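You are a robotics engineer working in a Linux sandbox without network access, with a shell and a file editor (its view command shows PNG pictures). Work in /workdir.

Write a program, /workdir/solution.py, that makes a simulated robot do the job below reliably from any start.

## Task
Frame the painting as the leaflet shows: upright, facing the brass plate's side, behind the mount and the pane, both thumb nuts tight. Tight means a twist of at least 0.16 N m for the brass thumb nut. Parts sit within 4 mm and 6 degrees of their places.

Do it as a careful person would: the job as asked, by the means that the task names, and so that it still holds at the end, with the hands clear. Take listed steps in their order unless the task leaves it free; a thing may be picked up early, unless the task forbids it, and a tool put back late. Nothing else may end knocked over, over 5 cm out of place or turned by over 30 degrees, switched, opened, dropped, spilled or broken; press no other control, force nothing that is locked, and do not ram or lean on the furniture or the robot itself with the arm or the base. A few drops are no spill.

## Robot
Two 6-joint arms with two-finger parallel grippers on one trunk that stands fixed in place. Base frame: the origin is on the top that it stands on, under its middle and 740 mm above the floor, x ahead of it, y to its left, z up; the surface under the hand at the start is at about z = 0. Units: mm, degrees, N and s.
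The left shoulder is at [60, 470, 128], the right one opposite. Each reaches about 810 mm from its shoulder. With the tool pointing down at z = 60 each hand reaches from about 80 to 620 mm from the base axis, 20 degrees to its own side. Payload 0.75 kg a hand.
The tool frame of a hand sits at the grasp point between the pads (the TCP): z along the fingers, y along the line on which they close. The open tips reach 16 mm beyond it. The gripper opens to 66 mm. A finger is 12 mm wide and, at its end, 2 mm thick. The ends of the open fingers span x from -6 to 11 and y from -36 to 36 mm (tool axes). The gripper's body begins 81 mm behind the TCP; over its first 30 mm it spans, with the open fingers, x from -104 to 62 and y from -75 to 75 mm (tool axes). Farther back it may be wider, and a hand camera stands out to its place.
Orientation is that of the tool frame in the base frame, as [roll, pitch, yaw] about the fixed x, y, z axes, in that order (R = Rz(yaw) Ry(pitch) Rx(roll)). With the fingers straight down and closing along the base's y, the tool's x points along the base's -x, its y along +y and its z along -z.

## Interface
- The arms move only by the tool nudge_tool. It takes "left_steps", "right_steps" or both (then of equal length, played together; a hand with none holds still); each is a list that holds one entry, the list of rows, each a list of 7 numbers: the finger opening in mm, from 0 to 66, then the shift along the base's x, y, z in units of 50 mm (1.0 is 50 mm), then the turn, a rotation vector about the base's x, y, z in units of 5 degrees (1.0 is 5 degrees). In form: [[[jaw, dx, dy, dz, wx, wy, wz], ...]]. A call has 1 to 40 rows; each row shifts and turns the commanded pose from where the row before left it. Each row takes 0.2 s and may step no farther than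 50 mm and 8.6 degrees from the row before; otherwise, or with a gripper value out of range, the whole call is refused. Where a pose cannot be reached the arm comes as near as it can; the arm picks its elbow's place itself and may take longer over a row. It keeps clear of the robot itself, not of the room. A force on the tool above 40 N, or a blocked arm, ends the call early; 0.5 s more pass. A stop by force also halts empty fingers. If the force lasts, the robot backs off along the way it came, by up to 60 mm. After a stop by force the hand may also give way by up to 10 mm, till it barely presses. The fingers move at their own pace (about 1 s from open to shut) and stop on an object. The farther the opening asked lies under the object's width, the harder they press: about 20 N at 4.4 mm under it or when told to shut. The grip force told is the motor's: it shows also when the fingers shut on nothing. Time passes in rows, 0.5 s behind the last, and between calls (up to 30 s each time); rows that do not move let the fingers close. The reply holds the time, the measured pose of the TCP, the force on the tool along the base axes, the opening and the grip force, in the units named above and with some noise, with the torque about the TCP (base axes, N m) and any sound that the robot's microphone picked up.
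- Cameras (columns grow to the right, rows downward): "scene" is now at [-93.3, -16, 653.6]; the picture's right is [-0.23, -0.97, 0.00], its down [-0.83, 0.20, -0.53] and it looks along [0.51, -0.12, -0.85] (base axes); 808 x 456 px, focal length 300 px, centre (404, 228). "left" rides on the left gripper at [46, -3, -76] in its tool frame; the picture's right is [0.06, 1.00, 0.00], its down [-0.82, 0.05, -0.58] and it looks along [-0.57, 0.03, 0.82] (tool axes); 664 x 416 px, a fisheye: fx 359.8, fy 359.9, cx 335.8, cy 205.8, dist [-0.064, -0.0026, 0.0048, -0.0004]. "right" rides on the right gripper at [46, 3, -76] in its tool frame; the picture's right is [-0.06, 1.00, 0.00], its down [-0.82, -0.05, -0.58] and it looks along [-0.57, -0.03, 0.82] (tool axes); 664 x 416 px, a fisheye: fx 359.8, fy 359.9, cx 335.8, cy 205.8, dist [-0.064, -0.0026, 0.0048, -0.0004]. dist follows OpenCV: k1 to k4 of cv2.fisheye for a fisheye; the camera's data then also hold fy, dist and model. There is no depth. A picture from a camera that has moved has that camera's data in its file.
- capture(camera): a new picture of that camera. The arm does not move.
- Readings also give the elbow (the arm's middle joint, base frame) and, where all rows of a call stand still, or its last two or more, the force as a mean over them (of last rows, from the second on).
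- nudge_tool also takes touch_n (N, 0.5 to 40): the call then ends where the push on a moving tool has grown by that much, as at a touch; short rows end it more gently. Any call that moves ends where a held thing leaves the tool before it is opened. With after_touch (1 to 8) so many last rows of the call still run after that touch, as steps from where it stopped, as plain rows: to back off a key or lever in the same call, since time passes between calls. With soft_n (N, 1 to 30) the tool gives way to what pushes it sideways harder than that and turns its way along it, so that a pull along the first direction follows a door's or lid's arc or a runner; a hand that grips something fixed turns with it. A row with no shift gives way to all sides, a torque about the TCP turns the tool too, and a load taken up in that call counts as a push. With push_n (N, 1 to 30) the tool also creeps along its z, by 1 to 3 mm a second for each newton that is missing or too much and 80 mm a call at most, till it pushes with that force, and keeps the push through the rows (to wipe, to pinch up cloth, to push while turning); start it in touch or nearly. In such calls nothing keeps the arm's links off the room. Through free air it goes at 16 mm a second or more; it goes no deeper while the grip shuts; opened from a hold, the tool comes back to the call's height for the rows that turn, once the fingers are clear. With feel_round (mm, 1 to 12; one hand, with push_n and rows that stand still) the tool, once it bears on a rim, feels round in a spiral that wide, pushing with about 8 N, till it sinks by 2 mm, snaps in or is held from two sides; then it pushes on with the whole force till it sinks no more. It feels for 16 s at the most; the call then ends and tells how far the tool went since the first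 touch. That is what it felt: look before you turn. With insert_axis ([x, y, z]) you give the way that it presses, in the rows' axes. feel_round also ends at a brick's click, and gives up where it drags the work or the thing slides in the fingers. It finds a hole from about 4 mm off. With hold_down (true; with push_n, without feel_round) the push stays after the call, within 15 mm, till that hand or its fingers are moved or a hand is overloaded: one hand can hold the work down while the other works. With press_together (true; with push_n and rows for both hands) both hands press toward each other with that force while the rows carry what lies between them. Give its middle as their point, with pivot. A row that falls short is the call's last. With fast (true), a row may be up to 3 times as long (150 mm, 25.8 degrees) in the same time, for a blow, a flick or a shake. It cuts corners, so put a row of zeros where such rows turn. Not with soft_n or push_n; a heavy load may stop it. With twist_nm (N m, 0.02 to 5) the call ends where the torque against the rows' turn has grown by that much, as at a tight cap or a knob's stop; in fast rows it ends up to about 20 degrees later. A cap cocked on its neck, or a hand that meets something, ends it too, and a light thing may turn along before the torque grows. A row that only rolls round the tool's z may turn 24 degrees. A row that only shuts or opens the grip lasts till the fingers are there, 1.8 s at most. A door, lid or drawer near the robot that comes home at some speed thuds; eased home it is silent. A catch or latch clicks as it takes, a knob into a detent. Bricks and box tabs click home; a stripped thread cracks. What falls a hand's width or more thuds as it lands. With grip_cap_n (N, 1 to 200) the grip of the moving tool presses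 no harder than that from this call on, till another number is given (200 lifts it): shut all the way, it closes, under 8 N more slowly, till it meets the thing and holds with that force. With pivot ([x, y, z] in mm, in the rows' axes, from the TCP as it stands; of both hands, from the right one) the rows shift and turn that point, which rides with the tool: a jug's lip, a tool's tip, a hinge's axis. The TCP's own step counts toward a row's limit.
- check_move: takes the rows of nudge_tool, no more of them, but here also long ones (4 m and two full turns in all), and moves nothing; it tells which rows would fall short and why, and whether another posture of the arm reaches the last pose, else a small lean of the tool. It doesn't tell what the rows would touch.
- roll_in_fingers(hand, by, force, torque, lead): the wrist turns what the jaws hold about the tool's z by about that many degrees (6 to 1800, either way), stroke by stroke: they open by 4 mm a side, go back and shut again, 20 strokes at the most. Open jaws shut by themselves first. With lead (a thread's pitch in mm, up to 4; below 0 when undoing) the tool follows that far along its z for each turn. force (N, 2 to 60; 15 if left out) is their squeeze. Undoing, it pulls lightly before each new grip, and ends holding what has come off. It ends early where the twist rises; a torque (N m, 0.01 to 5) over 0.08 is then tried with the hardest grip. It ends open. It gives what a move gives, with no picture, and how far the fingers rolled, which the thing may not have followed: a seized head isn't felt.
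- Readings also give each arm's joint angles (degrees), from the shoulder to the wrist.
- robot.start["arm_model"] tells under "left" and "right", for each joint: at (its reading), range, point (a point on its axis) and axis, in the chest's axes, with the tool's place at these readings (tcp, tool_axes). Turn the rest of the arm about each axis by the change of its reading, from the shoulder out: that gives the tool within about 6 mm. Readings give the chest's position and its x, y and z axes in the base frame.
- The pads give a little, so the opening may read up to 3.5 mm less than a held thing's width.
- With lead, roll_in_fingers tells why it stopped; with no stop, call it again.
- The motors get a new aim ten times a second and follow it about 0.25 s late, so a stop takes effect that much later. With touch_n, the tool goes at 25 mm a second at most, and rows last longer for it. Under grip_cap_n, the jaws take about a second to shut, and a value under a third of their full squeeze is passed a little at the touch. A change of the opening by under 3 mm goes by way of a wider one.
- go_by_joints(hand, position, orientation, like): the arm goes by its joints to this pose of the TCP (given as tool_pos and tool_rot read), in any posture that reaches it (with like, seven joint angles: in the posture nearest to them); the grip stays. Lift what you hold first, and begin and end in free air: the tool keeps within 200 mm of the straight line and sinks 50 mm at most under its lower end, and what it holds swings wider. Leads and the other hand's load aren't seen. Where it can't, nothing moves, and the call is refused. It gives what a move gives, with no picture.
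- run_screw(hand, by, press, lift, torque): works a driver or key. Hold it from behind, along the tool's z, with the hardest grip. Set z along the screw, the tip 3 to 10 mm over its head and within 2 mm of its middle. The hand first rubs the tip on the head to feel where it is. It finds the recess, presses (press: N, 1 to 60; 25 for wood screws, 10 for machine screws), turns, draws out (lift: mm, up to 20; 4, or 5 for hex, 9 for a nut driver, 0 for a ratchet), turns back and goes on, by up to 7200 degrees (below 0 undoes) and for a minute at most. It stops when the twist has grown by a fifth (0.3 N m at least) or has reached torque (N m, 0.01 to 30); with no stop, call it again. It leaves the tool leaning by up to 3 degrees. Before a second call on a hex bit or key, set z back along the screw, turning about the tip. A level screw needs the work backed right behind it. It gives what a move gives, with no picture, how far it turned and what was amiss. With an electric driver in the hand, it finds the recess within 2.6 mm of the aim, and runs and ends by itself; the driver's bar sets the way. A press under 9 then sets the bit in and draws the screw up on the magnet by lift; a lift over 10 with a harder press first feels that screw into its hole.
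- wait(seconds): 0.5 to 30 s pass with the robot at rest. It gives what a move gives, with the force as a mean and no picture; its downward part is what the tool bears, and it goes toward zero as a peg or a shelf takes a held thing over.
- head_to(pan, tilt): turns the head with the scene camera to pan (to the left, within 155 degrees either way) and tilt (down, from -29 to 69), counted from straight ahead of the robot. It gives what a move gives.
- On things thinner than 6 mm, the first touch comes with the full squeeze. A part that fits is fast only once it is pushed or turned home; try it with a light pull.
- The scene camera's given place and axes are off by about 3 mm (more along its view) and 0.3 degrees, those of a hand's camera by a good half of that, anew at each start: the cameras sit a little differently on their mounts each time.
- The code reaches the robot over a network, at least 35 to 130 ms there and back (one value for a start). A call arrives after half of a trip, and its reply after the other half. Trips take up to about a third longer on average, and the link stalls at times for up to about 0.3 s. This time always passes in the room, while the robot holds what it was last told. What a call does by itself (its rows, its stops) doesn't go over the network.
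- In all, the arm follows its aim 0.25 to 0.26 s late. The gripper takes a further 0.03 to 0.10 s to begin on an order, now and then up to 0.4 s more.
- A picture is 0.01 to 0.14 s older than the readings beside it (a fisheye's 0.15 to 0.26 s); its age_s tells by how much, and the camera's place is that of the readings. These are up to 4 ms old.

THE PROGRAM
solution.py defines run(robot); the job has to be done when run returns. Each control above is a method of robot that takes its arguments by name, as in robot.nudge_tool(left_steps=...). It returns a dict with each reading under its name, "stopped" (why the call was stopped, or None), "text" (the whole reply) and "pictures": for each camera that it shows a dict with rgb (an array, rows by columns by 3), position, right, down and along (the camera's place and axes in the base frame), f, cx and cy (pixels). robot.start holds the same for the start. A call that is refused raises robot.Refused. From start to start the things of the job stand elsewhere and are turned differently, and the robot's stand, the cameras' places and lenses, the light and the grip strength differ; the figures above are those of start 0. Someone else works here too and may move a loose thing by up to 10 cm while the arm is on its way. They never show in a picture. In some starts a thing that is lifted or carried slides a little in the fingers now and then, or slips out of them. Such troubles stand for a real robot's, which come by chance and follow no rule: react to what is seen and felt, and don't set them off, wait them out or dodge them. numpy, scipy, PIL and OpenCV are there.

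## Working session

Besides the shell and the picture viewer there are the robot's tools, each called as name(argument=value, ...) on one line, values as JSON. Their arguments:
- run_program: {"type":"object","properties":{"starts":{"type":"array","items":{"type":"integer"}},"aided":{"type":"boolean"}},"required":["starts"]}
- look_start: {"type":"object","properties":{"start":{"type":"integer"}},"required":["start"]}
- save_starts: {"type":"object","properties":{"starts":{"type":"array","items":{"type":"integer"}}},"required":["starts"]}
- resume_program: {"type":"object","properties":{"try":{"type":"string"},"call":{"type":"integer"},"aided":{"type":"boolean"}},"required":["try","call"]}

Start 0 reads:
t: 0.0
left_tool_pos: [357.9, 216.9, 221.8]
left_tool_rot: [179.5, -0.4, 180.0]
left_force: [1.0, 0.3, 0.2]
left_ft_torque: [0.02, 0.03, -0.02]
left_gripper_width: 66.0
left_gripper_force: 0.0
left_joint angles: [40.4, 6.5, 0.0, 83.1, -0.1, 91.1, 40.4]
left_elbow: [130.8, 409.9, 418.9]
right_tool_pos: [352.2, -41.2, 222.2]
right_tool_rot: [-179.8, -0.1, -179.9]
right_force: [0.1, 0.5, -0.7]
right_ft_torque: [0.01, -0.03, 0.0]
right_gripper_width: 66.0
right_gripper_force: 0.1
right_joint angles: [55.7, 39.6, 0.0, 30.9, 0.0, 109.8, 55.6]
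right_elbow: [194.1, -273.9, 320.9]
chest position: [0.2, -0.0, 128.2]
chest axes: [[1.0, 0.0004, 0.0], [-0.0004, 1.0, 0.0], [0.0, 0.0, 1.0]]
head pan, tilt: [-13.5, 58.3]
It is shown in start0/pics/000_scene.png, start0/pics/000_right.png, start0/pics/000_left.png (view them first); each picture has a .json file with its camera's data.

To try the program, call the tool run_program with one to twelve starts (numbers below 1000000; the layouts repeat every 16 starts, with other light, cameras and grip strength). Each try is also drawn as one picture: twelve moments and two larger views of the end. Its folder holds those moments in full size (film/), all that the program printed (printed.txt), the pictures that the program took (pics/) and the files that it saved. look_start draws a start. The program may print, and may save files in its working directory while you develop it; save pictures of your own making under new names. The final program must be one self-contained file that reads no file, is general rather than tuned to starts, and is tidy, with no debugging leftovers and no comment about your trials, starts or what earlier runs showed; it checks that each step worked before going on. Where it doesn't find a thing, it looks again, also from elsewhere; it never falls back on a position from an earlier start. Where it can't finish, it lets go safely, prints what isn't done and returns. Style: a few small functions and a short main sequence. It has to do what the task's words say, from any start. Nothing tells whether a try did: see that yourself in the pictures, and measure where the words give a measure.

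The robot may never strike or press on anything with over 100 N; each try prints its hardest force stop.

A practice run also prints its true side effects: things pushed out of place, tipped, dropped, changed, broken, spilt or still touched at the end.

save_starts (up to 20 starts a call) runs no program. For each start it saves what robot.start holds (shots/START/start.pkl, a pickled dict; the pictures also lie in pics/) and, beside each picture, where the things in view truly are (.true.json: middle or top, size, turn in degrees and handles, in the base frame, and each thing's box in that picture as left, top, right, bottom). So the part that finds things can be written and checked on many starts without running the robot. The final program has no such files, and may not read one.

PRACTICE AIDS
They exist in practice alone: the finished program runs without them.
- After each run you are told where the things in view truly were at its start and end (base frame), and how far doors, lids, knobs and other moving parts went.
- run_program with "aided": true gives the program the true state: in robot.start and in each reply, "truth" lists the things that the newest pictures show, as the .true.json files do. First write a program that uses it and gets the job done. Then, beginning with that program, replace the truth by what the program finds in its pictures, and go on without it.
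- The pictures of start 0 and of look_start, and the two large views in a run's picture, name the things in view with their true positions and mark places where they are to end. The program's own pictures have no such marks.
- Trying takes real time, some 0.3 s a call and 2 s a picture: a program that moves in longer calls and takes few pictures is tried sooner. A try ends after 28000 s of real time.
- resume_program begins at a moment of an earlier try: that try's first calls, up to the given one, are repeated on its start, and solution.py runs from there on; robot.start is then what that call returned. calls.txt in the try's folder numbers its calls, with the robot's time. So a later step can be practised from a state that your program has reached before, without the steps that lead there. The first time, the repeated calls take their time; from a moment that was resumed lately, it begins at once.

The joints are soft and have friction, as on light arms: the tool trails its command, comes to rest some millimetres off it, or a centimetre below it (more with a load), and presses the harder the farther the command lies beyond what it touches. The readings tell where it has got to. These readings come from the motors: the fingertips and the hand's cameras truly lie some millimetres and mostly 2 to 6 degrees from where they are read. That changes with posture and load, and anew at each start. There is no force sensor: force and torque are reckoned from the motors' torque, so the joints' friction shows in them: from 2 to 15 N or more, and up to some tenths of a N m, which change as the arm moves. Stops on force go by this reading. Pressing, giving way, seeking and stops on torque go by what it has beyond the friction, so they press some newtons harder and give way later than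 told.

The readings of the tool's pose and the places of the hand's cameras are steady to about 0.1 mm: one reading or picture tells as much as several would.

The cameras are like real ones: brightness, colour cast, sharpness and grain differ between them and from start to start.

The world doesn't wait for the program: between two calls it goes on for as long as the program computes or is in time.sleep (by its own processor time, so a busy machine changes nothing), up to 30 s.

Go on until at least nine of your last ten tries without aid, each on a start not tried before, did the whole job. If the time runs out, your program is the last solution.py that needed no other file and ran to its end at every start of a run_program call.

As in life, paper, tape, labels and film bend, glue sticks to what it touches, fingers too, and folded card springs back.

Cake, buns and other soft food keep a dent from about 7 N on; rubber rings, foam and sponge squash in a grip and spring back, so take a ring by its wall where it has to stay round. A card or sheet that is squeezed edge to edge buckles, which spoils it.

```bash
cd /workdir; ls -laR . | head -50; cat start0/pics/*.json; nproc; free -g; python3 -c "import cv2, numpy, scipy; print(cv2.__version__, numpy.__version__, scipy.__version__)"
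```

```text
.:
total 16
drwxr-xr-x  4 agent agent 4096 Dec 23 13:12 .
drwxr-xr-x 22 root  root  4096 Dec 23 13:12 ..
drwxr-xr-x  2 agent agent 4096 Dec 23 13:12 pics
drwxr-xr-x  3 agent agent 4096 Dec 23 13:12 start0

./pics:
total 8
drwxr-xr-x 2 agent agent 4096 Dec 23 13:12 .
drwxr-xr-x 4 agent agent 4096 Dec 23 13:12 ..

./start0:
total 12
drwxr-xr-x 3 agent agent 4096 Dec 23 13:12 .
drwxr-xr-x 4 agent agent 4096 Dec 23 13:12 ..
drwxr-xr-x 2 agent agent 4096 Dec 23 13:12 pics

./start0/pics:
total 1228
drwxr-xr-x 2 agent agent   4096 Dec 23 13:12 .
drwxr-xr-x 3 agent agent   4096 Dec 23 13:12 ..
-rw-r--r-- 1 agent agent    271 Jan  1  1970 000_left.json
-rw-r--r-- 1 agent agent 351538 Jan  1  1970 000_left.png
-rw-r--r-- 1 agent agent    273 Jan  1  1970 000_right.json
-rw-r--r-- 1 agent agent 329113 Jan  1  1970 000_right.png
-rw-r--r-- 1 agent agent    196 Jan  1  1970 000_scene.json
-rw-r--r-- 1 agent agent 550982 Jan  1  1970 000_scene.png
{"position": [311.8, 213.9, 298.2], "right": [-0.0601, 0.9981, 0.009], "down": [0.8206, 0.0441, 0.5699], "along": [0.5685, 0.0416, -0.8216], "f": 359.8, "cx": 335.8, "cy": 205.8, "fy": 359.9, "dist": [-0.064, -0.0026, 0.0048, -0.0004], "model": "fisheye", "age_s": 0.197}{"position": [306.5, -39.0, 298.4], "right": [0.0585, 0.9983, -0.0034], "down": [0.8171, -0.046, 0.5746], "along": [0.5735, -0.0364, -0.8185], "f": 359.8, "cx": 335.8, "cy": 205.8, "fy": 359.9, "dist": [-0.064, -0.0026, 0.0048, -0.0004], "model": "fisheye", "age_s": 0.189}{"position": [-93.3, -16.0, 653.6], "right": [-0.2327, -0.9726, 0.0], "down": [-0.8273, 0.1979, -0.5257], "along": [0.5112, -0.1223, -0.8507], "f": 299.8, "cx": 404.0, "cy": 228.0, "age_s": 0.045}2
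               total        used        free      shared  buff/cache   available
Mem:               3           0           3           0           0           3
Swap:              0           0           0
4.12.0 2.3.5 1.16.1
```

View /workdir/start0/pics/000_scene.png

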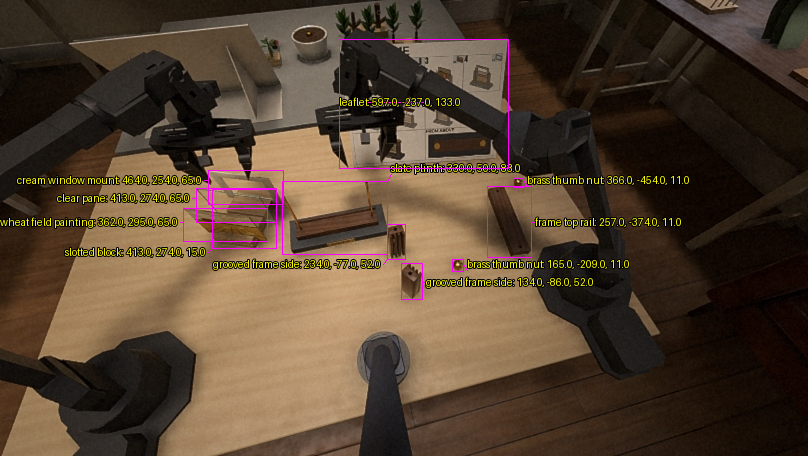

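View /workdir/start0/pics/000_right.png

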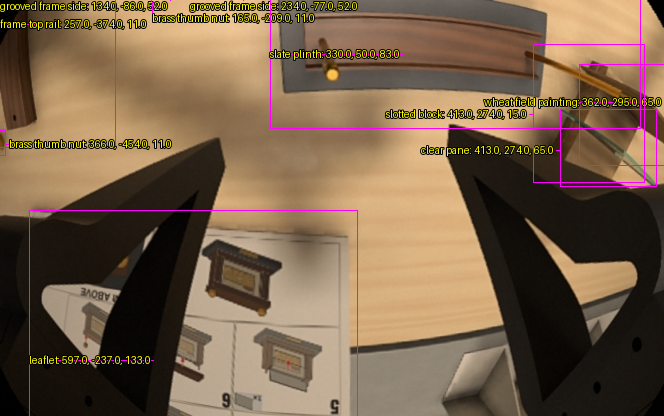

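View /workdir/start0/pics/000_left.png

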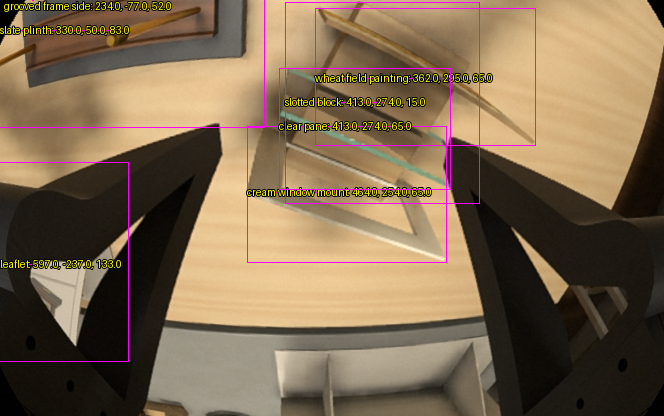

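save_starts(starts=[0,1,2,3,4,5,6,7,8,9,10,11,12,13,14,15])

```text
shots/0: start.pkl, pics/000_scene.true.json, pics/000_right.true.json, pics/000_left.true.json
shots/1: start.pkl, pics/000_scene.true.json, pics/000_right.true.json, pics/000_left.true.json
shots/2: start.pkl, pics/000_scene.true.json, pics/000_right.true.json, pics/000_left.true.json
shots/3: start.pkl, pics/000_scene.true.json, pics/000_right.true.json, pics/000_left.true.json
shots/4: start.pkl, pics/000_scene.true.json, pics/000_right.true.json, pics/000_left.true.json
shots/5: start.pkl, pics/000_scene.true.json, pics/000_right.true.json, pics/000_left.true.json
shots/6: start.pkl, pics/000_scene.true.json, pics/000_right.true.json, pics/000_left.true.json
shots/7: start.pkl, pics/000_scene.true.json, pics/000_right.true.json, pics/000_left.true.json
shots/8: start.pkl, pics/000_scene.true.json, pics/000_right.true.json, pics/000_left.true.json
shots/9: start.pkl, pics/000_scene.true.json, pics/000_right.true.json, pics/000_left.true.json
shots/10: start.pkl, pics/000_scene.true.json, pics/000_right.true.json, pics/000_left.true.json
shots/11: start.pkl, pics/000_scene.true.json, pics/000_right.true.json, pics/000_left.true.json
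shots/12: start.pkl, pics/000_scene.true.json, pics/000_right.true.json, pics/000_left.true.json
shots/13: start.pkl, pics/000_scene.true.json, pics/000_right.true.json, pics/000_left.true.json
shots/14: start.pkl, pics/000_scene.true.json, pics/000_right.true.json, pics/000_left.true.json
shots/15: start.pkl, pics/000_scene.true.json, pics/000_right.true.json, pics/000_left.true.json
```

```bash
cd /workdir; ls -R shots/0; cat shots/0/pics/000_scene.true.json; python3 -c "
import pickle
d=pickle.load(open('shots/0/start.pkl','rb'))
for k,v in d.items():
    if k=='pictures':
        for c,p in v.items(): print(c,{a:(b if a!='rgb' else b.shape) for a,b in p.items()})
    else: print(k,v)
"
```

```text
shots/0:
pics
start.pkl

shots/0/pics:
000_left.json
000_left.png
000_left.true.json
000_right.json
000_right.png
000_right.true.json
000_scene.json
000_scene.png
000_scene.true.json
{"time_s": 0.0, "things": [{"name": "grooved frame side", "centre": [234.0, -77.0, 52.0], "size": [25.0, 34.0, 104.0], "yaw": 4.0, "tilt": 0, "foot_top_z": [0.0, 104.0], "box": [387, 224, 405, 259]}, {"name": "grooved frame side", "centre": [134.0, -86.0, 52.0], "size": [25.0, 34.0, 104.0], "yaw": 125.0, "tilt": 0, "foot_top_z": [0.0, 104.0], "box": [401, 263, 422, 299]}, {"name": "wheat field painting", "centre": [362.0, 295.0, 65.0], "size": [152.0, 3.0, 102.0], "yaw": -112.0, "tilt": 0, "foot_top_z": [14.0, 116.0], "box": [183, 208, 267, 241]}, {"name": "cream window mount", "centre": [464.0, 254.0, 65.0], "size": [152.0, 3.0, 102.0], "yaw": -112.0, "tilt": 0, "foot_top_z": [14.0, 116.0], "box": [208, 170, 283, 204]}, {"name": "clear pane", "centre": [413.0, 274.0, 65.0], "size": [152.0, 3.0, 102.0], "yaw": -112.0, "tilt": 0, "foot_top_z": [14.0, 116.0], "box": [196, 188, 276, 222]}, {"name":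 "frame top rail", "centre": [257.0, -374.0, 11.0], "size": [198.0, 44.0, 21.0], "yaw": -5.0, "tilt": 0, "foot_top_z": [0.0, 21.0], "box": [487, 186, 531, 257]}, {"name": "brass thumb nut", "centre": [165.0, -209.0, 11.0], "size": [24.0, 24.0, 21.0], "yaw": -72.0, "tilt": 0, "foot_top_z": [0.0, 21.0], "box": [452, 259, 463, 271]}, {"name": "brass thumb nut", "centre": [366.0, -454.0, 11.0], "size": [24.0, 24.0, 21.0], "yaw": 168.0, "tilt": 0, "foot_top_z": [0.0, 21.0], "box": [513, 178, 523, 187]}, {"name": "slotted block", "centre": [413.0, 274.0, 15.0], "size": [100.0, 150.0, 30.0], "yaw": -112.0, "tilt": 0, "foot_top_z": [0.0, 30.0], "box": [212, 189, 276, 248]}, {"name": "slate plinth", "centre": [330.0, 50.0, 83.0], "size": [236.0, 86.0, 166.0], "yaw": -90.0, "tilt": 0, "foot_top_z": [0.0, 166.0], "box": [282, 181, 387, 254]}, {"name": "leaflet", "centre": [597.0, -237.0, 133.0], "size": [420.0, 193.0, 265.0], "yaw": -98.0, "tilt": 0, "foot_top_z": [0.0, 265.0], "box": [339, 39, 508, 168]}]}stopped None
text t: 0.0
left_tool_pos: [357.9, 216.9, 221.8]
left_tool_rot: [179.5, -0.4, 180.0]
left_force: [1.0, 0.3, 0.2]
left_ft_torque: [0.02, 0.03, -0.02]
left_gripper_width: 66.0
left_gripper_force: 0.0
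left_joint angles: [40.4, 6.5, 0.0, 83.1, -0.1, 91.1, 40.4]
left_elbow: [130.8, 409.9, 418.9]
right_tool_pos: [352.2, -41.2, 222.2]
right_tool_rot: [-179.8, -0.1, -179.9]
right_force: [0.1, 0.5, -0.7]
right_ft_torque: [0.01, -0.03, 0.0]
right_gripper_width: 66.0
right_gripper_force: 0.1
right_joint angles: [55.7, 39.6, 0.0, 30.9, 0.0, 109.8, 55.6]
right_elbow: [194.1, -273.9, 320.9]
chest position: [0.2, -0.0, 128.2]
chest axes: [[1.0, 0.0004, 0.0], [-0.0004, 1.0, 0.0], [0.0, 0.0, 1.0]]
head pan, tilt: [-13.5, 58.3]
t 0.0
left_tool_pos [357.9, 216.9, 221.8]
left_tool_rot [179.5, -0.4, 180.0]
left_force [1.0, 0.3, 0.2]
left_ft_torque [0.02, 0.03, -0.02]
left_gripper_width 66.0
left_gripper_force 0.0
left_joint angles [40.4, 6.5, 0.0, 83.1, -0.1, 91.1, 40.4]
left_elbow [130.8, 409.9, 418.9]
right_tool_pos [352.2, -41.2, 222.2]
right_tool_rot [-179.8, -0.1, -179.9]
right_force [0.1, 0.5, -0.7]
right_ft_torque [0.01, -0.03, 0.0]
right_gripper_width 66.0
right_gripper_force 0.1
right_joint angles [55.7, 39.6, 0.0, 30.9, 0.0, 109.8, 55.6]
right_elbow [194.1, -273.9, 320.9]
chest position [0.2, -0.0, 128.2]
chest axes [[1.0, 0.0004, 0.0], [-0.0004, 1.0, 0.0], [0.0, 0.0, 1.0]]
head pan, tilt [-13.5, 58.3]
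scene {'position': array([-93.3, -16. , 653.6]), 'right': array([-0.2327, -0.9726,  0.    ]), 'down': array([-0.8273,  0.1979, -0.5257]), 'along': array([ 0.5112, -0.1223, -0.8507]), 'f': 299.8, 'cx': 404.0, 'cy': 228.0, 'age_s': 0.045, 'rgb': (456, 808, 3)}
right {'position': array([306.5, -39. , 298.4]), 'right': array([ 0.0585,  0.9983, -0.0034]), 'down': array([ 0.8171, -0.046 ,  0.5746]), 'along': array([ 0.5735, -0.0364, -0.8185]), 'f': 359.8, 'cx': 335.8, 'cy': 205.8, 'fy': 359.9, 'dist': array([-0.064 , -0.0026,  0.0048, -0.0004]), 'model': 'fisheye', 'age_s': 0.189, 'rgb': (416, 664, 3)}
left {'position': array([311.8, 213.9, 298.2]), 'right': array([-0.0601,  0.9981,  0.009 ]), 'down': array([0.8206, 0.0441, 0.5699]), 'along': array([ 0.5685,  0.0416, -0.8216]), 'f': 359.8, 'cx': 335.8, 'cy': 205.8, 'fy': 359.9, 'dist': array([-0.064 , -0.0026,  0.0048, -0.0004]), 'model': 'fisheye', 'age_s': 0.197, 'rgb': (416, 664, 3)}
arm_model {'left': {'at': [40.41, 6.52, 0.0, 83.06, -0.09, 91.06, 40.39], 'range': [[-175.0, 175.0], [-104.0, 70.0], [0.0, 0.0], [2.0, 178.0], [-175.0, 175.0], [-105.0, 126.0], [-175.0, 175.0]], 'point': [[60.0, 470.0, -48.0], [60.0, 470.0, 0.0], [60.0, 470.0, 0.0], [131.0, 409.6, 291.3], [283.3, 279.9, 292.8], [359.4, 215.1, 293.5], [358.6, 215.9, 188.8]], 'axis': [[0.0, 0.0, -1.0], [0.6483, 0.7614, 0.0], [0.0, 0.0, 0.0], [0.6483, 0.7614, 0.0], [-0.7614, 0.6483, -0.0073], [0.6483, 0.7614, 0.0016], [0.0074, -0.0085, 0.9999]], 'slides': [False, False, False, False, False, False, False], 'tcp': [358.0, 216.8, 93.8], 'tool_axes': [[-1.0, -0.0003, 0.0066], [-0.0003, 1.0, 0.0085], [-0.0066, 0.0085, -0.9999]]}, 'right': {'at': [55.74, 39.56, 0.0, 30.86, -0.03, 109.81, 55.62], 'range': [[-175.0, 175.0], [-104.0, 70.0], [0.0, 0.0], [2.0, 178.0], [-175.0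, 175.0], [-105.0, 126.0], [-175.0, 175.0]], 'point': [[60.0, -470.0, -48.0], [60.0, -470.0, 0.0], [60.0, -470.0, 0.0], [193.4, -274.1, 193.4], [299.5, -118.4, 260.4], [352.5, -40.5, 293.9], [352.3, -40.9, 189.2]], 'axis': [[0.0, 0.0, 1.0], [-0.8265, 0.563, 0.0], [0.0, 0.0, 0.0], [-0.8265, 0.563, 0.0], [0.5304, 0.7787, 0.3351], [-0.8264, 0.5631, -0.0005], [-0.0019, -0.0037, -1.0]], 'slides': [False, False, False, False, False, False, False], 'tcp': [352.2, -41.3, 94.2], 'tool_axes': [[-1.0, -0.0011, 0.0012], [-0.0011, 1.0, -0.0037], [-0.0011, -0.0037, -1.0]]}}
```

```bash
cd /workdir; python3 -c "
import json,pickle
for s in range(16):
    d=json.load(open(f'shots/{s}/pics/000_scene.true.json'))
    st=pickle.load(open(f'shots/{s}/start.pkl','rb'))
    print('---',s, st['left_tool_pos'], st['right_tool_pos'], st['head pan, tilt'], st['pictures']['scene']['position'], st['pictures']['scene']['f'], st['chest position'], st['arm_model']['left']['point'][0])
    for t in d['things']: print('  ',t['name'],t['centre'],t['size'],t['yaw'],t['tilt'], {k:v for k,v in t.items() if k not in ('name','centre','size','yaw','tilt','foot_top_z','box')})
"
python3 -c "
from PIL import Image
for k in range(4):
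    W=Image.new('RGB',(1616,912))
    for i in range(4):
        W.paste(Image.open(f'/workdir/shots/{k*4+i}/pics/000_scene.png'),((i%2)*808,(i//2)*456))
    W.save(f'/workdir/pics/m{k}.png')
"
```

```text
--- 0 [357.9, 216.9, 221.8] [352.2, -41.2, 222.2] [-13.5, 58.3] [-93.3 -16.  653.6] 299.8 [0.2, -0.0, 128.2] [60.0, 470.0, -48.0]
   grooved frame side [234.0, -77.0, 52.0] [25.0, 34.0, 104.0] 4.0 0 {}
   grooved frame side [134.0, -86.0, 52.0] [25.0, 34.0, 104.0] 125.0 0 {}
   wheat field painting [362.0, 295.0, 65.0] [152.0, 3.0, 102.0] -112.0 0 {}
   cream window mount [464.0, 254.0, 65.0] [152.0, 3.0, 102.0] -112.0 0 {}
   clear pane [413.0, 274.0, 65.0] [152.0, 3.0, 102.0] -112.0 0 {}
   frame top rail [257.0, -374.0, 11.0] [198.0, 44.0, 21.0] -5.0 0 {}
   brass thumb nut [165.0, -209.0, 11.0] [24.0, 24.0, 21.0] -72.0 0 {}
   brass thumb nut [366.0, -454.0, 11.0] [24.0, 24.0, 21.0] 168.0 0 {}
   slotted block [413.0, 274.0, 15.0] [100.0, 150.0, 30.0] -112.0 0 {}
   slate plinth [330.0, 50.0, 83.0] [236.0, 86.0, 166.0] -90.0 0 {}
   leaflet [597.0, -237.0, 133.0] [420.0, 193.0, 265.0] -98.0 0 {}
--- 1 [346.8, 320.8, 301.3] [346.5, -74.0, 220.3] [-2.2, 50.9] [-83.9  -3.  662.9] 315.3 [-0.0, -0.0, 127.9] [60.0, 470.0, -48.0]
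   grooved frame side [160.0, -69.0, 52.0] [25.0, 34.0, 104.0] 175.0 0 {}
   grooved frame side [278.0, -171.0, 52.0] [25.0, 34.0, 104.0] 43.0 0 {}
   wheat field painting [266.0, 307.0, 65.0] [152.0, 3.0, 102.0] -67.0 0 {}
   cream window mount [367.0, 351.0, 65.0] [152.0, 3.0, 102.0] -67.0 0 {}
   clear pane [316.0, 329.0, 65.0] [152.0, 3.0, 102.0] -67.0 0 {}
   frame top rail [179.0, 80.0, 11.0] [198.0, 44.0, 21.0] -105.0 0 {}
   brass thumb nut [275.0, -288.0, 11.0] [24.0, 24.0, 21.0] -116.0 0 {}
   brass thumb nut [360.0, -423.0, 11.0] [24.0, 24.0, 21.0] -131.0 0 {}
   slate plinth [330.0, 100.0, 83.0] [236.0, 86.0, 166.0] -90.0 0 {}
   slotted block [316.0, 329.0, 15.0] [100.0, 150.0, 30.0] -67.0 0 {}
   leaflet [546.0, -280.0, 133.0] [420.0, 193.0, 265.0] -106.0 0 {}
--- 2 [338.6, 104.5, 243.6] [326.8, -136.1, 241.2] [-6.4, 56.4] [-89.8  -7.9 655.9] 334.9 [-0.2, -0.1, 127.9] [60.0, 470.0, -48.0]
   grooved frame side [284.0, -225.0, 52.0] [25.0, 34.0, 104.0] 1.0 0 {}
   grooved frame side [300.0, -342.0, 52.0] [25.0, 34.0, 104.0] 12.0 0 {}
   wheat field painting [230.0, 229.0, 65.0] [152.0, 3.0, 102.0] -53.0 0 {}
   cream window mount [318.0, 295.0, 65.0] [152.0, 3.0, 102.0] -53.0 0 {}
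   clear pane [274.0, 262.0, 65.0] [152.0, 3.0, 102.0] -53.0 0 {}
   frame top rail [390.0, -292.0, 11.0] [198.0, 44.0, 21.0] -76.0 0 {}
   brass thumb nut [182.0, -265.0, 11.0] [24.0, 24.0, 21.0] -16.0 0 {}
   brass thumb nut [234.0, -396.0, 11.0] [24.0, 24.0, 21.0] -86.0 0 {}
   slate plinth [330.0, -50.0, 83.0] [236.0, 86.0, 166.0] -90.0 0 {}
   slotted block [274.0, 262.0, 15.0] [100.0, 150.0, 30.0] -53.0 0 {}
   leaflet [603.0, -388.0, 133.0] [420.0, 193.0, 265.0] -95.0 0 {}
--- 3 [368.6, 198.4, 221.1] [326.2, -137.2, 221.0] [0.9, 62.5] [-96.3   1.  648.8] 324.4 [-0.0, 0.2, 127.9] [60.0, 470.0, -48.0]
   grooved frame side [203.0, -187.0, 52.0] [25.0, 34.0, 104.0] 155.0 0 {}
   grooved frame side [126.0, -151.0, 52.0] [25.0, 34.0, 104.0] 17.0 0 {}
   wheat field painting [167.0, 294.0, 65.0] [152.0, 3.0, 102.0] -121.0 0 {}
   cream window mount [261.0, 237.0, 65.0] [152.0, 3.0, 102.0] -121.0 0 {}
   clear pane [214.0, 265.0, 65.0] [152.0, 3.0, 102.0] -121.0 0 {}
   frame top rail [346.0, -315.0, 11.0] [198.0, 44.0, 21.0] 105.0 0 {}
   brass thumb nut [201.0, -321.0, 11.0] [24.0, 24.0, 21.0] -80.0 0 {}
   brass thumb nut [191.0, -397.0, 11.0] [24.0, 24.0, 21.0] 104.0 0 {}
   slate plinth [280.0, 0.0, 83.0] [236.0, 86.0, 166.0] -90.0 0 {}
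   leaflet [525.0, -235.0, 133.0] [420.0, 193.0, 265.0] -89.0 0 {}
   slotted block [214.0, 265.0, 15.0] [100.0, 150.0, 30.0] -121.0 0 {}
--- 4 [315.6, 274.9, 309.2] [289.9, -10.4, 219.5] [12.8, 56.8] [-91.6  15.5 655.3] 287.7 [-0.0, -0.0, 128.0] [60.0, 470.0, -48.0]
   grooved frame side [334.0, -135.0, 52.0] [25.0, 34.0, 104.0] 27.0 0 {}
   grooved frame side [294.0, -72.0, 52.0] [25.0, 34.0, 104.0] 1.0 0 {}
   wheat field painting [412.0, 351.0, 65.0] [152.0, 3.0, 102.0] -97.0 0 {}
   cream window mount [521.0, 337.0, 65.0] [152.0, 3.0, 102.0] -97.0 0 {}
   clear pane [466.0, 344.0, 65.0] [152.0, 3.0, 102.0] -97.0 0 {}
   frame top rail [388.0, -320.0, 11.0] [198.0, 44.0, 21.0] -57.0 0 {}
   brass thumb nut [387.0, -130.0, 11.0] [24.0, 24.0, 21.0] -38.0 0 {}
   brass thumb nut [212.0, -339.0, 11.0] [24.0, 24.0, 21.0] 173.0 0 {}
   slate plinth [330.0, 100.0, 83.0] [236.0, 86.0, 166.0] -90.0 0 {}
   slotted block [466.0, 344.0, 15.0] [100.0, 150.0, 30.0] -97.0 0 {}
   leaflet [589.0, -239.0, 133.0] [420.0, 193.0, 265.0] -89.0 0 {}
--- 5 [366.7, 406.3, 272.3] [289.2, -23.5, 219.5] [-2.4, 57.1] [-90.2  -3.  655. ] 345.0 [0.2, 0.2, 128.1] [60.0, 470.0, -48.0]
   grooved frame side [196.0, -71.0, 52.0] [25.0, 34.0, 104.0] -19.0 0 {}
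   grooved frame side [119.0, -69.0, 52.0] [25.0, 34.0, 104.0] 17.0 0 {}
   wheat field painting [209.0, 314.0, 65.0] [152.0, 3.0, 102.0] -83.0 0 {}
   cream window mount [318.0, 326.0, 65.0] [152.0, 3.0, 102.0] -83.0 0 {}
   clear pane [264.0, 320.0, 65.0] [152.0, 3.0, 102.0] -83.0 0 {}
   frame top rail [394.0, -237.0, 11.0] [198.0, 44.0, 21.0] 90.0 0 {}
   brass thumb nut [335.0, -177.0, 11.0] [24.0, 24.0, 21.0] 82.0 0 {}
   brass thumb nut [331.0, -314.0, 11.0] [24.0, 24.0, 21.0] 78.0 0 {}
   slate plinth [330.0, 100.0, 83.0] [236.0, 86.0, 166.0] -90.0 0 {}
   slotted block [264.0, 320.0, 15.0] [100.0, 150.0, 30.0] -83.0 0 {}
   leaflet [584.0, -268.0, 133.0] [420.0, 193.0, 265.0] -78.0 0 {}
--- 6 [304.0, 288.1, 335.6] [289.6, -13.4, 220.1] [7.8, 55.6] [-89.1   9.6 657. ] 375.2 [0.0, -0.1, 127.9] [60.0, 470.0, -48.0]
   grooved frame side [167.0, 50.0, 52.0] [25.0, 34.0, 104.0] -55.0 0 {}
   grooved frame side [142.0, -76.0, 52.0] [25.0, 34.0, 104.0] 122.0 0 {}
   wheat field painting [340.0, 364.0, 65.0] [152.0, 3.0, 102.0] -93.0 0 {}
   cream window mount [450.0, 357.0, 65.0] [152.0, 3.0, 102.0] -93.0 0 {}
   clear pane [395.0, 361.0, 65.0] [152.0, 3.0, 102.0] -93.0 0 {}
   frame top rail [369.0, -136.0, 11.0] [198.0, 44.0, 21.0] 80.0 0 {}
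   brass thumb nut [325.0, -276.0, 11.0] [24.0, 24.0, 21.0] 31.0 0 {}
   brass thumb nut [215.0, -340.0, 11.0] [24.0, 24.0, 21.0] -113.0 0 {}
   slate plinth [280.0, 100.0, 83.0] [236.0, 86.0, 166.0] -90.0 0 {}
   slotted block [395.0, 361.0, 15.0] [100.0, 150.0, 30.0] -93.0 0 {}
   leaflet [566.0, -252.0, 133.0] [420.0, 193.0, 265.0] -89.0 0 {}
--- 7 [266.4, 376.7, 304.6] [395.4, -470.7, 204.2] [-0.9, 52.5] [-85.4  -1.1 660.9] 329.8 [-0.0, -0.1, 128.1] [60.0, 470.0, -48.0]
   grooved frame side [163.0, 14.0, 52.0] [25.0, 34.0, 104.0] 157.0 0 {}
   grooved frame side [223.0, -68.0, 52.0] [25.0, 34.0, 104.0] 23.0 0 {}
   wheat field painting [321.0, 421.0, 65.0] [152.0, 3.0, 102.0] -101.0 0 {}
   cream window mount [428.0, 400.0, 65.0] [152.0, 3.0, 102.0] -101.0 0 {}
   clear pane [375.0, 410.0, 65.0] [152.0, 3.0, 102.0] -101.0 0 {}
   frame top rail [345.0, -182.0, 11.0] [198.0, 44.0, 21.0] 91.0 0 {}
   brass thumb nut [242.0, -122.0, 11.0] [24.0, 24.0, 21.0] 2.0 0 {}
   brass thumb nut [350.0, -417.0, 11.0] [24.0, 24.0, 21.0] 135.0 0 {}
   slotted block [375.0, 410.0, 15.0] [100.0, 150.0, 30.0] -101.0 0 {}
   leaflet [522.0, -128.0, 133.0] [420.0, 193.0, 265.0] -87.0 0 {}
   slate plinth [330.0, 100.0, 83.0] [236.0, 86.0, 166.0] -90.0 0 {}
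--- 8 [318.8, 154.5, 221.1] [278.1, -81.0, 258.8] [-1.3, 62.3] [-96.   -1.4 648.9] 374.0 [0.0, -0.1, 128.1] [60.0, 470.0, -48.0]
   grooved frame side [95.0, -146.0, 52.0] [25.0, 34.0, 104.0] -94.0 0 {}
   grooved frame side [226.0, -182.0, 52.0] [25.0, 34.0, 104.0] -17.0 0 {}
   wheat field painting [216.0, 282.0, 65.0] [152.0, 3.0, 102.0] -125.0 0 {}
   cream window mount [306.0, 218.0, 65.0] [152.0, 3.0, 102.0] -125.0 0 {}
   clear pane [261.0, 250.0, 65.0] [152.0, 3.0, 102.0] -125.0 0 {}
   frame top rail [326.0, -267.0, 11.0] [198.0, 44.0, 21.0] 80.0 0 {}
   brass thumb nut [151.0, -272.0, 11.0] [24.0, 24.0, 21.0] -101.0 0 {}
   brass thumb nut [215.0, -471.0, 11.0] [24.0, 24.0, 21.0] 107.0 0 {}
   slotted block [261.0, 250.0, 15.0] [100.0, 150.0, 30.0] -125.0 0 {}
   slate plinth [280.0, 0.0, 83.0] [236.0, 86.0, 166.0] -90.0 0 {}
   leaflet [517.0, -256.0, 133.0] [420.0, 193.0, 265.0] -84.0 0 {}
--- 9 [320.6, 151.2, 221.1] [315.6, -160.2, 221.3] [0.9, 58.2] [-91.4   1.1 653.6] 272.1 [-0.1, 0.1, 128.1] [60.0, 470.0, -48.0]
   grooved frame side [236.0, -163.0, 52.0] [25.0, 34.0, 104.0] 16.0 0 {}
   grooved frame side [195.0, -264.0, 52.0] [25.0, 34.0, 104.0] -116.0 0 {}
   wheat field painting [115.0, 247.0, 65.0] [152.0, 3.0, 102.0] -67.0 0 {}
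   cream window mount [216.0, 290.0, 65.0] [152.0, 3.0, 102.0] -67.0 0 {}
   clear pane [165.0, 268.0, 65.0] [152.0, 3.0, 102.0] -67.0 0 {}
   frame top rail [103.0, -135.0, 11.0] [198.0, 44.0, 21.0] -90.0 0 {}
   brass thumb nut [170.0, -368.0, 11.0] [24.0, 24.0, 21.0] -32.0 0 {}
   brass thumb nut [298.0, -417.0, 11.0] [24.0, 24.0, 21.0] 143.0 0 {}
   slate plinth [280.0, 0.0, 83.0] [236.0, 86.0, 166.0] -90.0 0 {}
   leaflet [451.0, -372.0, 133.0] [420.0, 193.0, 265.0] -87.0 0 {}
   slotted block [165.0, 268.0, 15.0] [100.0, 150.0, 30.0] -67.0 0 {}
--- 10 [329.0, 259.0, 277.7] [289.9, -9.8, 219.1] [6.0, 54.5] [-87.8   7.5 658.2] 367.8 [0.0, -0.0, 128.0] [60.0, 470.0, -48.0]
   grooved frame side [377.0, -119.0, 52.0] [25.0, 34.0, 104.0] 112.0 0 {}
   grooved frame side [170.0, -140.0, 52.0] [25.0, 34.0, 104.0] -90.0 0 {}
   wheat field painting [251.0, 419.0, 65.0] [152.0, 3.0, 102.0] -125.0 0 {}
   cream window mount [341.0, 357.0, 65.0] [152.0, 3.0, 102.0] -125.0 0 {}
   clear pane [296.0, 388.0, 65.0] [152.0, 3.0, 102.0] -125.0 0 {}
   frame top rail [462.0, 37.0, 11.0] [198.0, 44.0, 21.0] 85.0 0 {}
   brass thumb nut [370.0, -299.0, 11.0] [24.0, 24.0, 21.0] -121.0 0 {}
   brass thumb nut [401.0, -222.0, 11.0] [24.0, 24.0, 21.0] -29.0 0 {}
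   slate plinth [330.0, 100.0, 83.0] [236.0, 86.0, 166.0] -90.0 0 {}
   slotted block [296.0, 388.0, 15.0] [100.0, 150.0, 30.0] -125.0 0 {}
   leaflet [611.0, -243.0, 133.0] [420.0, 193.0, 265.0] -89.0 0 {}
--- 11 [349.5, 57.6, 219.5] [392.2, -243.7, 221.5] [-14.1, 68.8] [-105.8  -13.6  642.2] 288.0 [0.0, 0.1, 128.1] [60.0, 470.0, -48.0]
   grooved frame side [340.0, -267.0, 52.0] [25.0, 34.0, 104.0] 174.0 0 {}
   grooved frame side [295.0, -266.0, 52.0] [25.0, 34.0, 104.0] 6.0 0 {}
   wheat field painting [312.0, 203.0, 65.0] [152.0, 3.0, 102.0] -65.0 0 {}
   cream window mount [411.0, 251.0, 65.0] [152.0, 3.0, 102.0] -65.0 0 {}
   clear pane [362.0, 227.0, 65.0] [152.0, 3.0, 102.0] -65.0 0 {}
   frame top rail [109.0, -150.0, 11.0] [198.0, 44.0, 21.0] -50.0 0 {}
   brass thumb nut [339.0, -359.0, 11.0] [24.0, 24.0, 21.0] -83.0 0 {}
   brass thumb nut [201.0, -388.0, 11.0] [24.0, 24.0, 21.0] 103.0 0 {}
   slate plinth [330.0, -50.0, 83.0] [236.0, 86.0, 166.0] -90.0 0 {}
   leaflet [572.0, -319.0, 133.0] [420.0, 193.0, 265.0] -81.0 0 {}
   slotted block [362.0, 227.0, 15.0] [100.0, 150.0, 30.0] -65.0 0 {}
--- 12 [292.7, 199.5, 281.6] [278.4, -81.3, 259.1] [-1.4, 62.4] [-96.2  -1.6 648.7] 319.7 [0.0, -0.0, 128.0] [60.0, 470.0, -48.0]
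   grooved frame side [109.0, -153.0, 52.0] [25.0, 34.0, 104.0] -22.0 0 {}
   grooved frame side [247.0, -226.0, 52.0] [25.0, 34.0, 104.0] -16.0 0 {}
   wheat field painting [166.0, 230.0, 65.0] [152.0, 3.0, 102.0] -53.0 0 {}
   cream window mount [254.0, 296.0, 65.0] [152.0, 3.0, 102.0] -53.0 0 {}
   clear pane [210.0, 263.0, 65.0] [152.0, 3.0, 102.0] -53.0 0 {}
   frame top rail [356.0, -351.0, 11.0] [198.0, 44.0, 21.0] 57.0 0 {}
   brass thumb nut [157.0, -235.0, 11.0] [24.0, 24.0, 21.0] -72.0 0 {}
   brass thumb nut [235.0, -374.0, 11.0] [24.0, 24.0, 21.0] -9.0 0 {}
   slate plinth [280.0, 0.0, 83.0] [236.0, 86.0, 166.0] -90.0 0 {}
   slotted block [210.0, 263.0, 15.0] [100.0, 150.0, 30.0] -53.0 0 {}
   leaflet [559.0, -348.0, 133.0] [420.0, 193.0, 265.0] -91.0 0 {}
--- 13 [362.8, 288.0, 265.9] [336.7, -109.6, 221.0] [-7.0, 59.8] [-93.5  -8.2 651.8] 358.0 [0.0, -0.0, 128.0] [60.0, 470.0, -48.0]
   grooved frame side [143.0, -132.0, 52.0] [25.0, 34.0, 104.0] -167.0 0 {}
   grooved frame side [159.0, -237.0, 52.0] [25.0, 34.0, 104.0] 113.0 0 {}
   wheat field painting [312.0, 360.0, 65.0] [152.0, 3.0, 102.0] -119.0 0 {}
   cream window mount [408.0, 306.0, 65.0] [152.0, 3.0, 102.0] -119.0 0 {}
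   clear pane [360.0, 333.0, 65.0] [152.0, 3.0, 102.0] -119.0 0 {}
   frame top rail [301.0, -187.0, 11.0] [198.0, 44.0, 21.0] -78.0 0 {}
   brass thumb nut [285.0, -359.0, 11.0] [24.0, 24.0, 21.0] -91.0 0 {}
   brass thumb nut [250.0, -503.0, 11.0] [24.0, 24.0, 21.0] 119.0 0 {}
   slotted block [360.0, 333.0, 15.0] [100.0, 150.0, 30.0] -119.0 0 {}
   slate plinth [230.0, 50.0, 83.0] [236.0, 86.0, 166.0] -90.0 0 {}
   leaflet [510.0, -326.0, 133.0] [420.0, 193.0, 265.0] -91.0 0 {}
--- 14 [403.2, 277.5, 222.0] [338.7, -101.6, 220.8] [14.9, 60.9] [-96.6  16.9 650.6] 294.0 [0.0, 0.1, 127.9] [60.0, 470.0, -48.0]
   grooved frame side [173.0, -84.0, 52.0] [25.0, 34.0, 104.0] -5.0 0 {}
   grooved frame side [180.0, -235.0, 52.0] [25.0, 34.0, 104.0] 56.0 0 {}
   wheat field painting [164.0, 305.0, 65.0] [152.0, 3.0, 102.0] -98.0 0 {}
   cream window mount [273.0, 289.0, 65.0] [152.0, 3.0, 102.0] -98.0 0 {}
   clear pane [219.0, 297.0, 65.0] [152.0, 3.0, 102.0] -98.0 0 {}
   frame top rail [299.0, -253.0, 11.0] [198.0, 44.0, 21.0] 71.0 0 {}
   brass thumb nut [147.0, -367.0, 11.0] [24.0, 24.0, 21.0] -129.0 0 {}
   brass thumb nut [357.0, -404.0, 11.0] [24.0, 24.0, 21.0] -93.0 0 {}
   slate plinth [280.0, 0.0, 83.0] [236.0, 86.0, 166.0] -90.0 0 {}
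   slotted block [219.0, 297.0, 15.0] [100.0, 150.0, 30.0] -98.0 0 {}
   leaflet [498.0, -391.0, 133.0] [420.0, 193.0, 265.0] -91.0 0 {}
--- 15 [331.2, 125.8, 220.4] [309.9, -170.6, 272.1] [-6.2, 63.8] [-98.3  -6.7 647.2] 275.3 [-0.1, 0.1, 128.0] [60.0, 470.0, -48.0]
   grooved frame side [233.0, -210.0, 52.0] [25.0, 34.0, 104.0] 99.0 0 {}
   grooved frame side [155.0, -297.0, 52.0] [25.0, 34.0, 104.0] 8.0 0 {}
   wheat field painting [98.0, 265.0, 65.0] [152.0, 3.0, 102.0] -83.0 0 {}
   cream window mount [207.0, 278.0, 65.0] [152.0, 3.0, 102.0] -83.0 0 {}
   clear pane [153.0, 271.0, 65.0] [152.0, 3.0, 102.0] -83.0 0 {}
   frame top rail [339.0, -258.0, 11.0] [198.0, 44.0, 21.0] -103.0 0 {}
   brass thumb nut [192.0, -373.0, 11.0] [24.0, 24.0, 21.0] -59.0 0 {}
   brass thumb nut [293.0, -501.0, 11.0] [24.0, 24.0, 21.0] -4.0 0 {}
   slate plinth [280.0, 0.0, 83.0] [236.0, 86.0, 166.0] -90.0 0 {}
   slotted block [153.0, 271.0, 15.0] [100.0, 150.0, 30.0] -83.0 0 {}
   leaflet [547.0, -361.0, 133.0] [420.0, 193.0, 265.0] -93.0 0 {}
```

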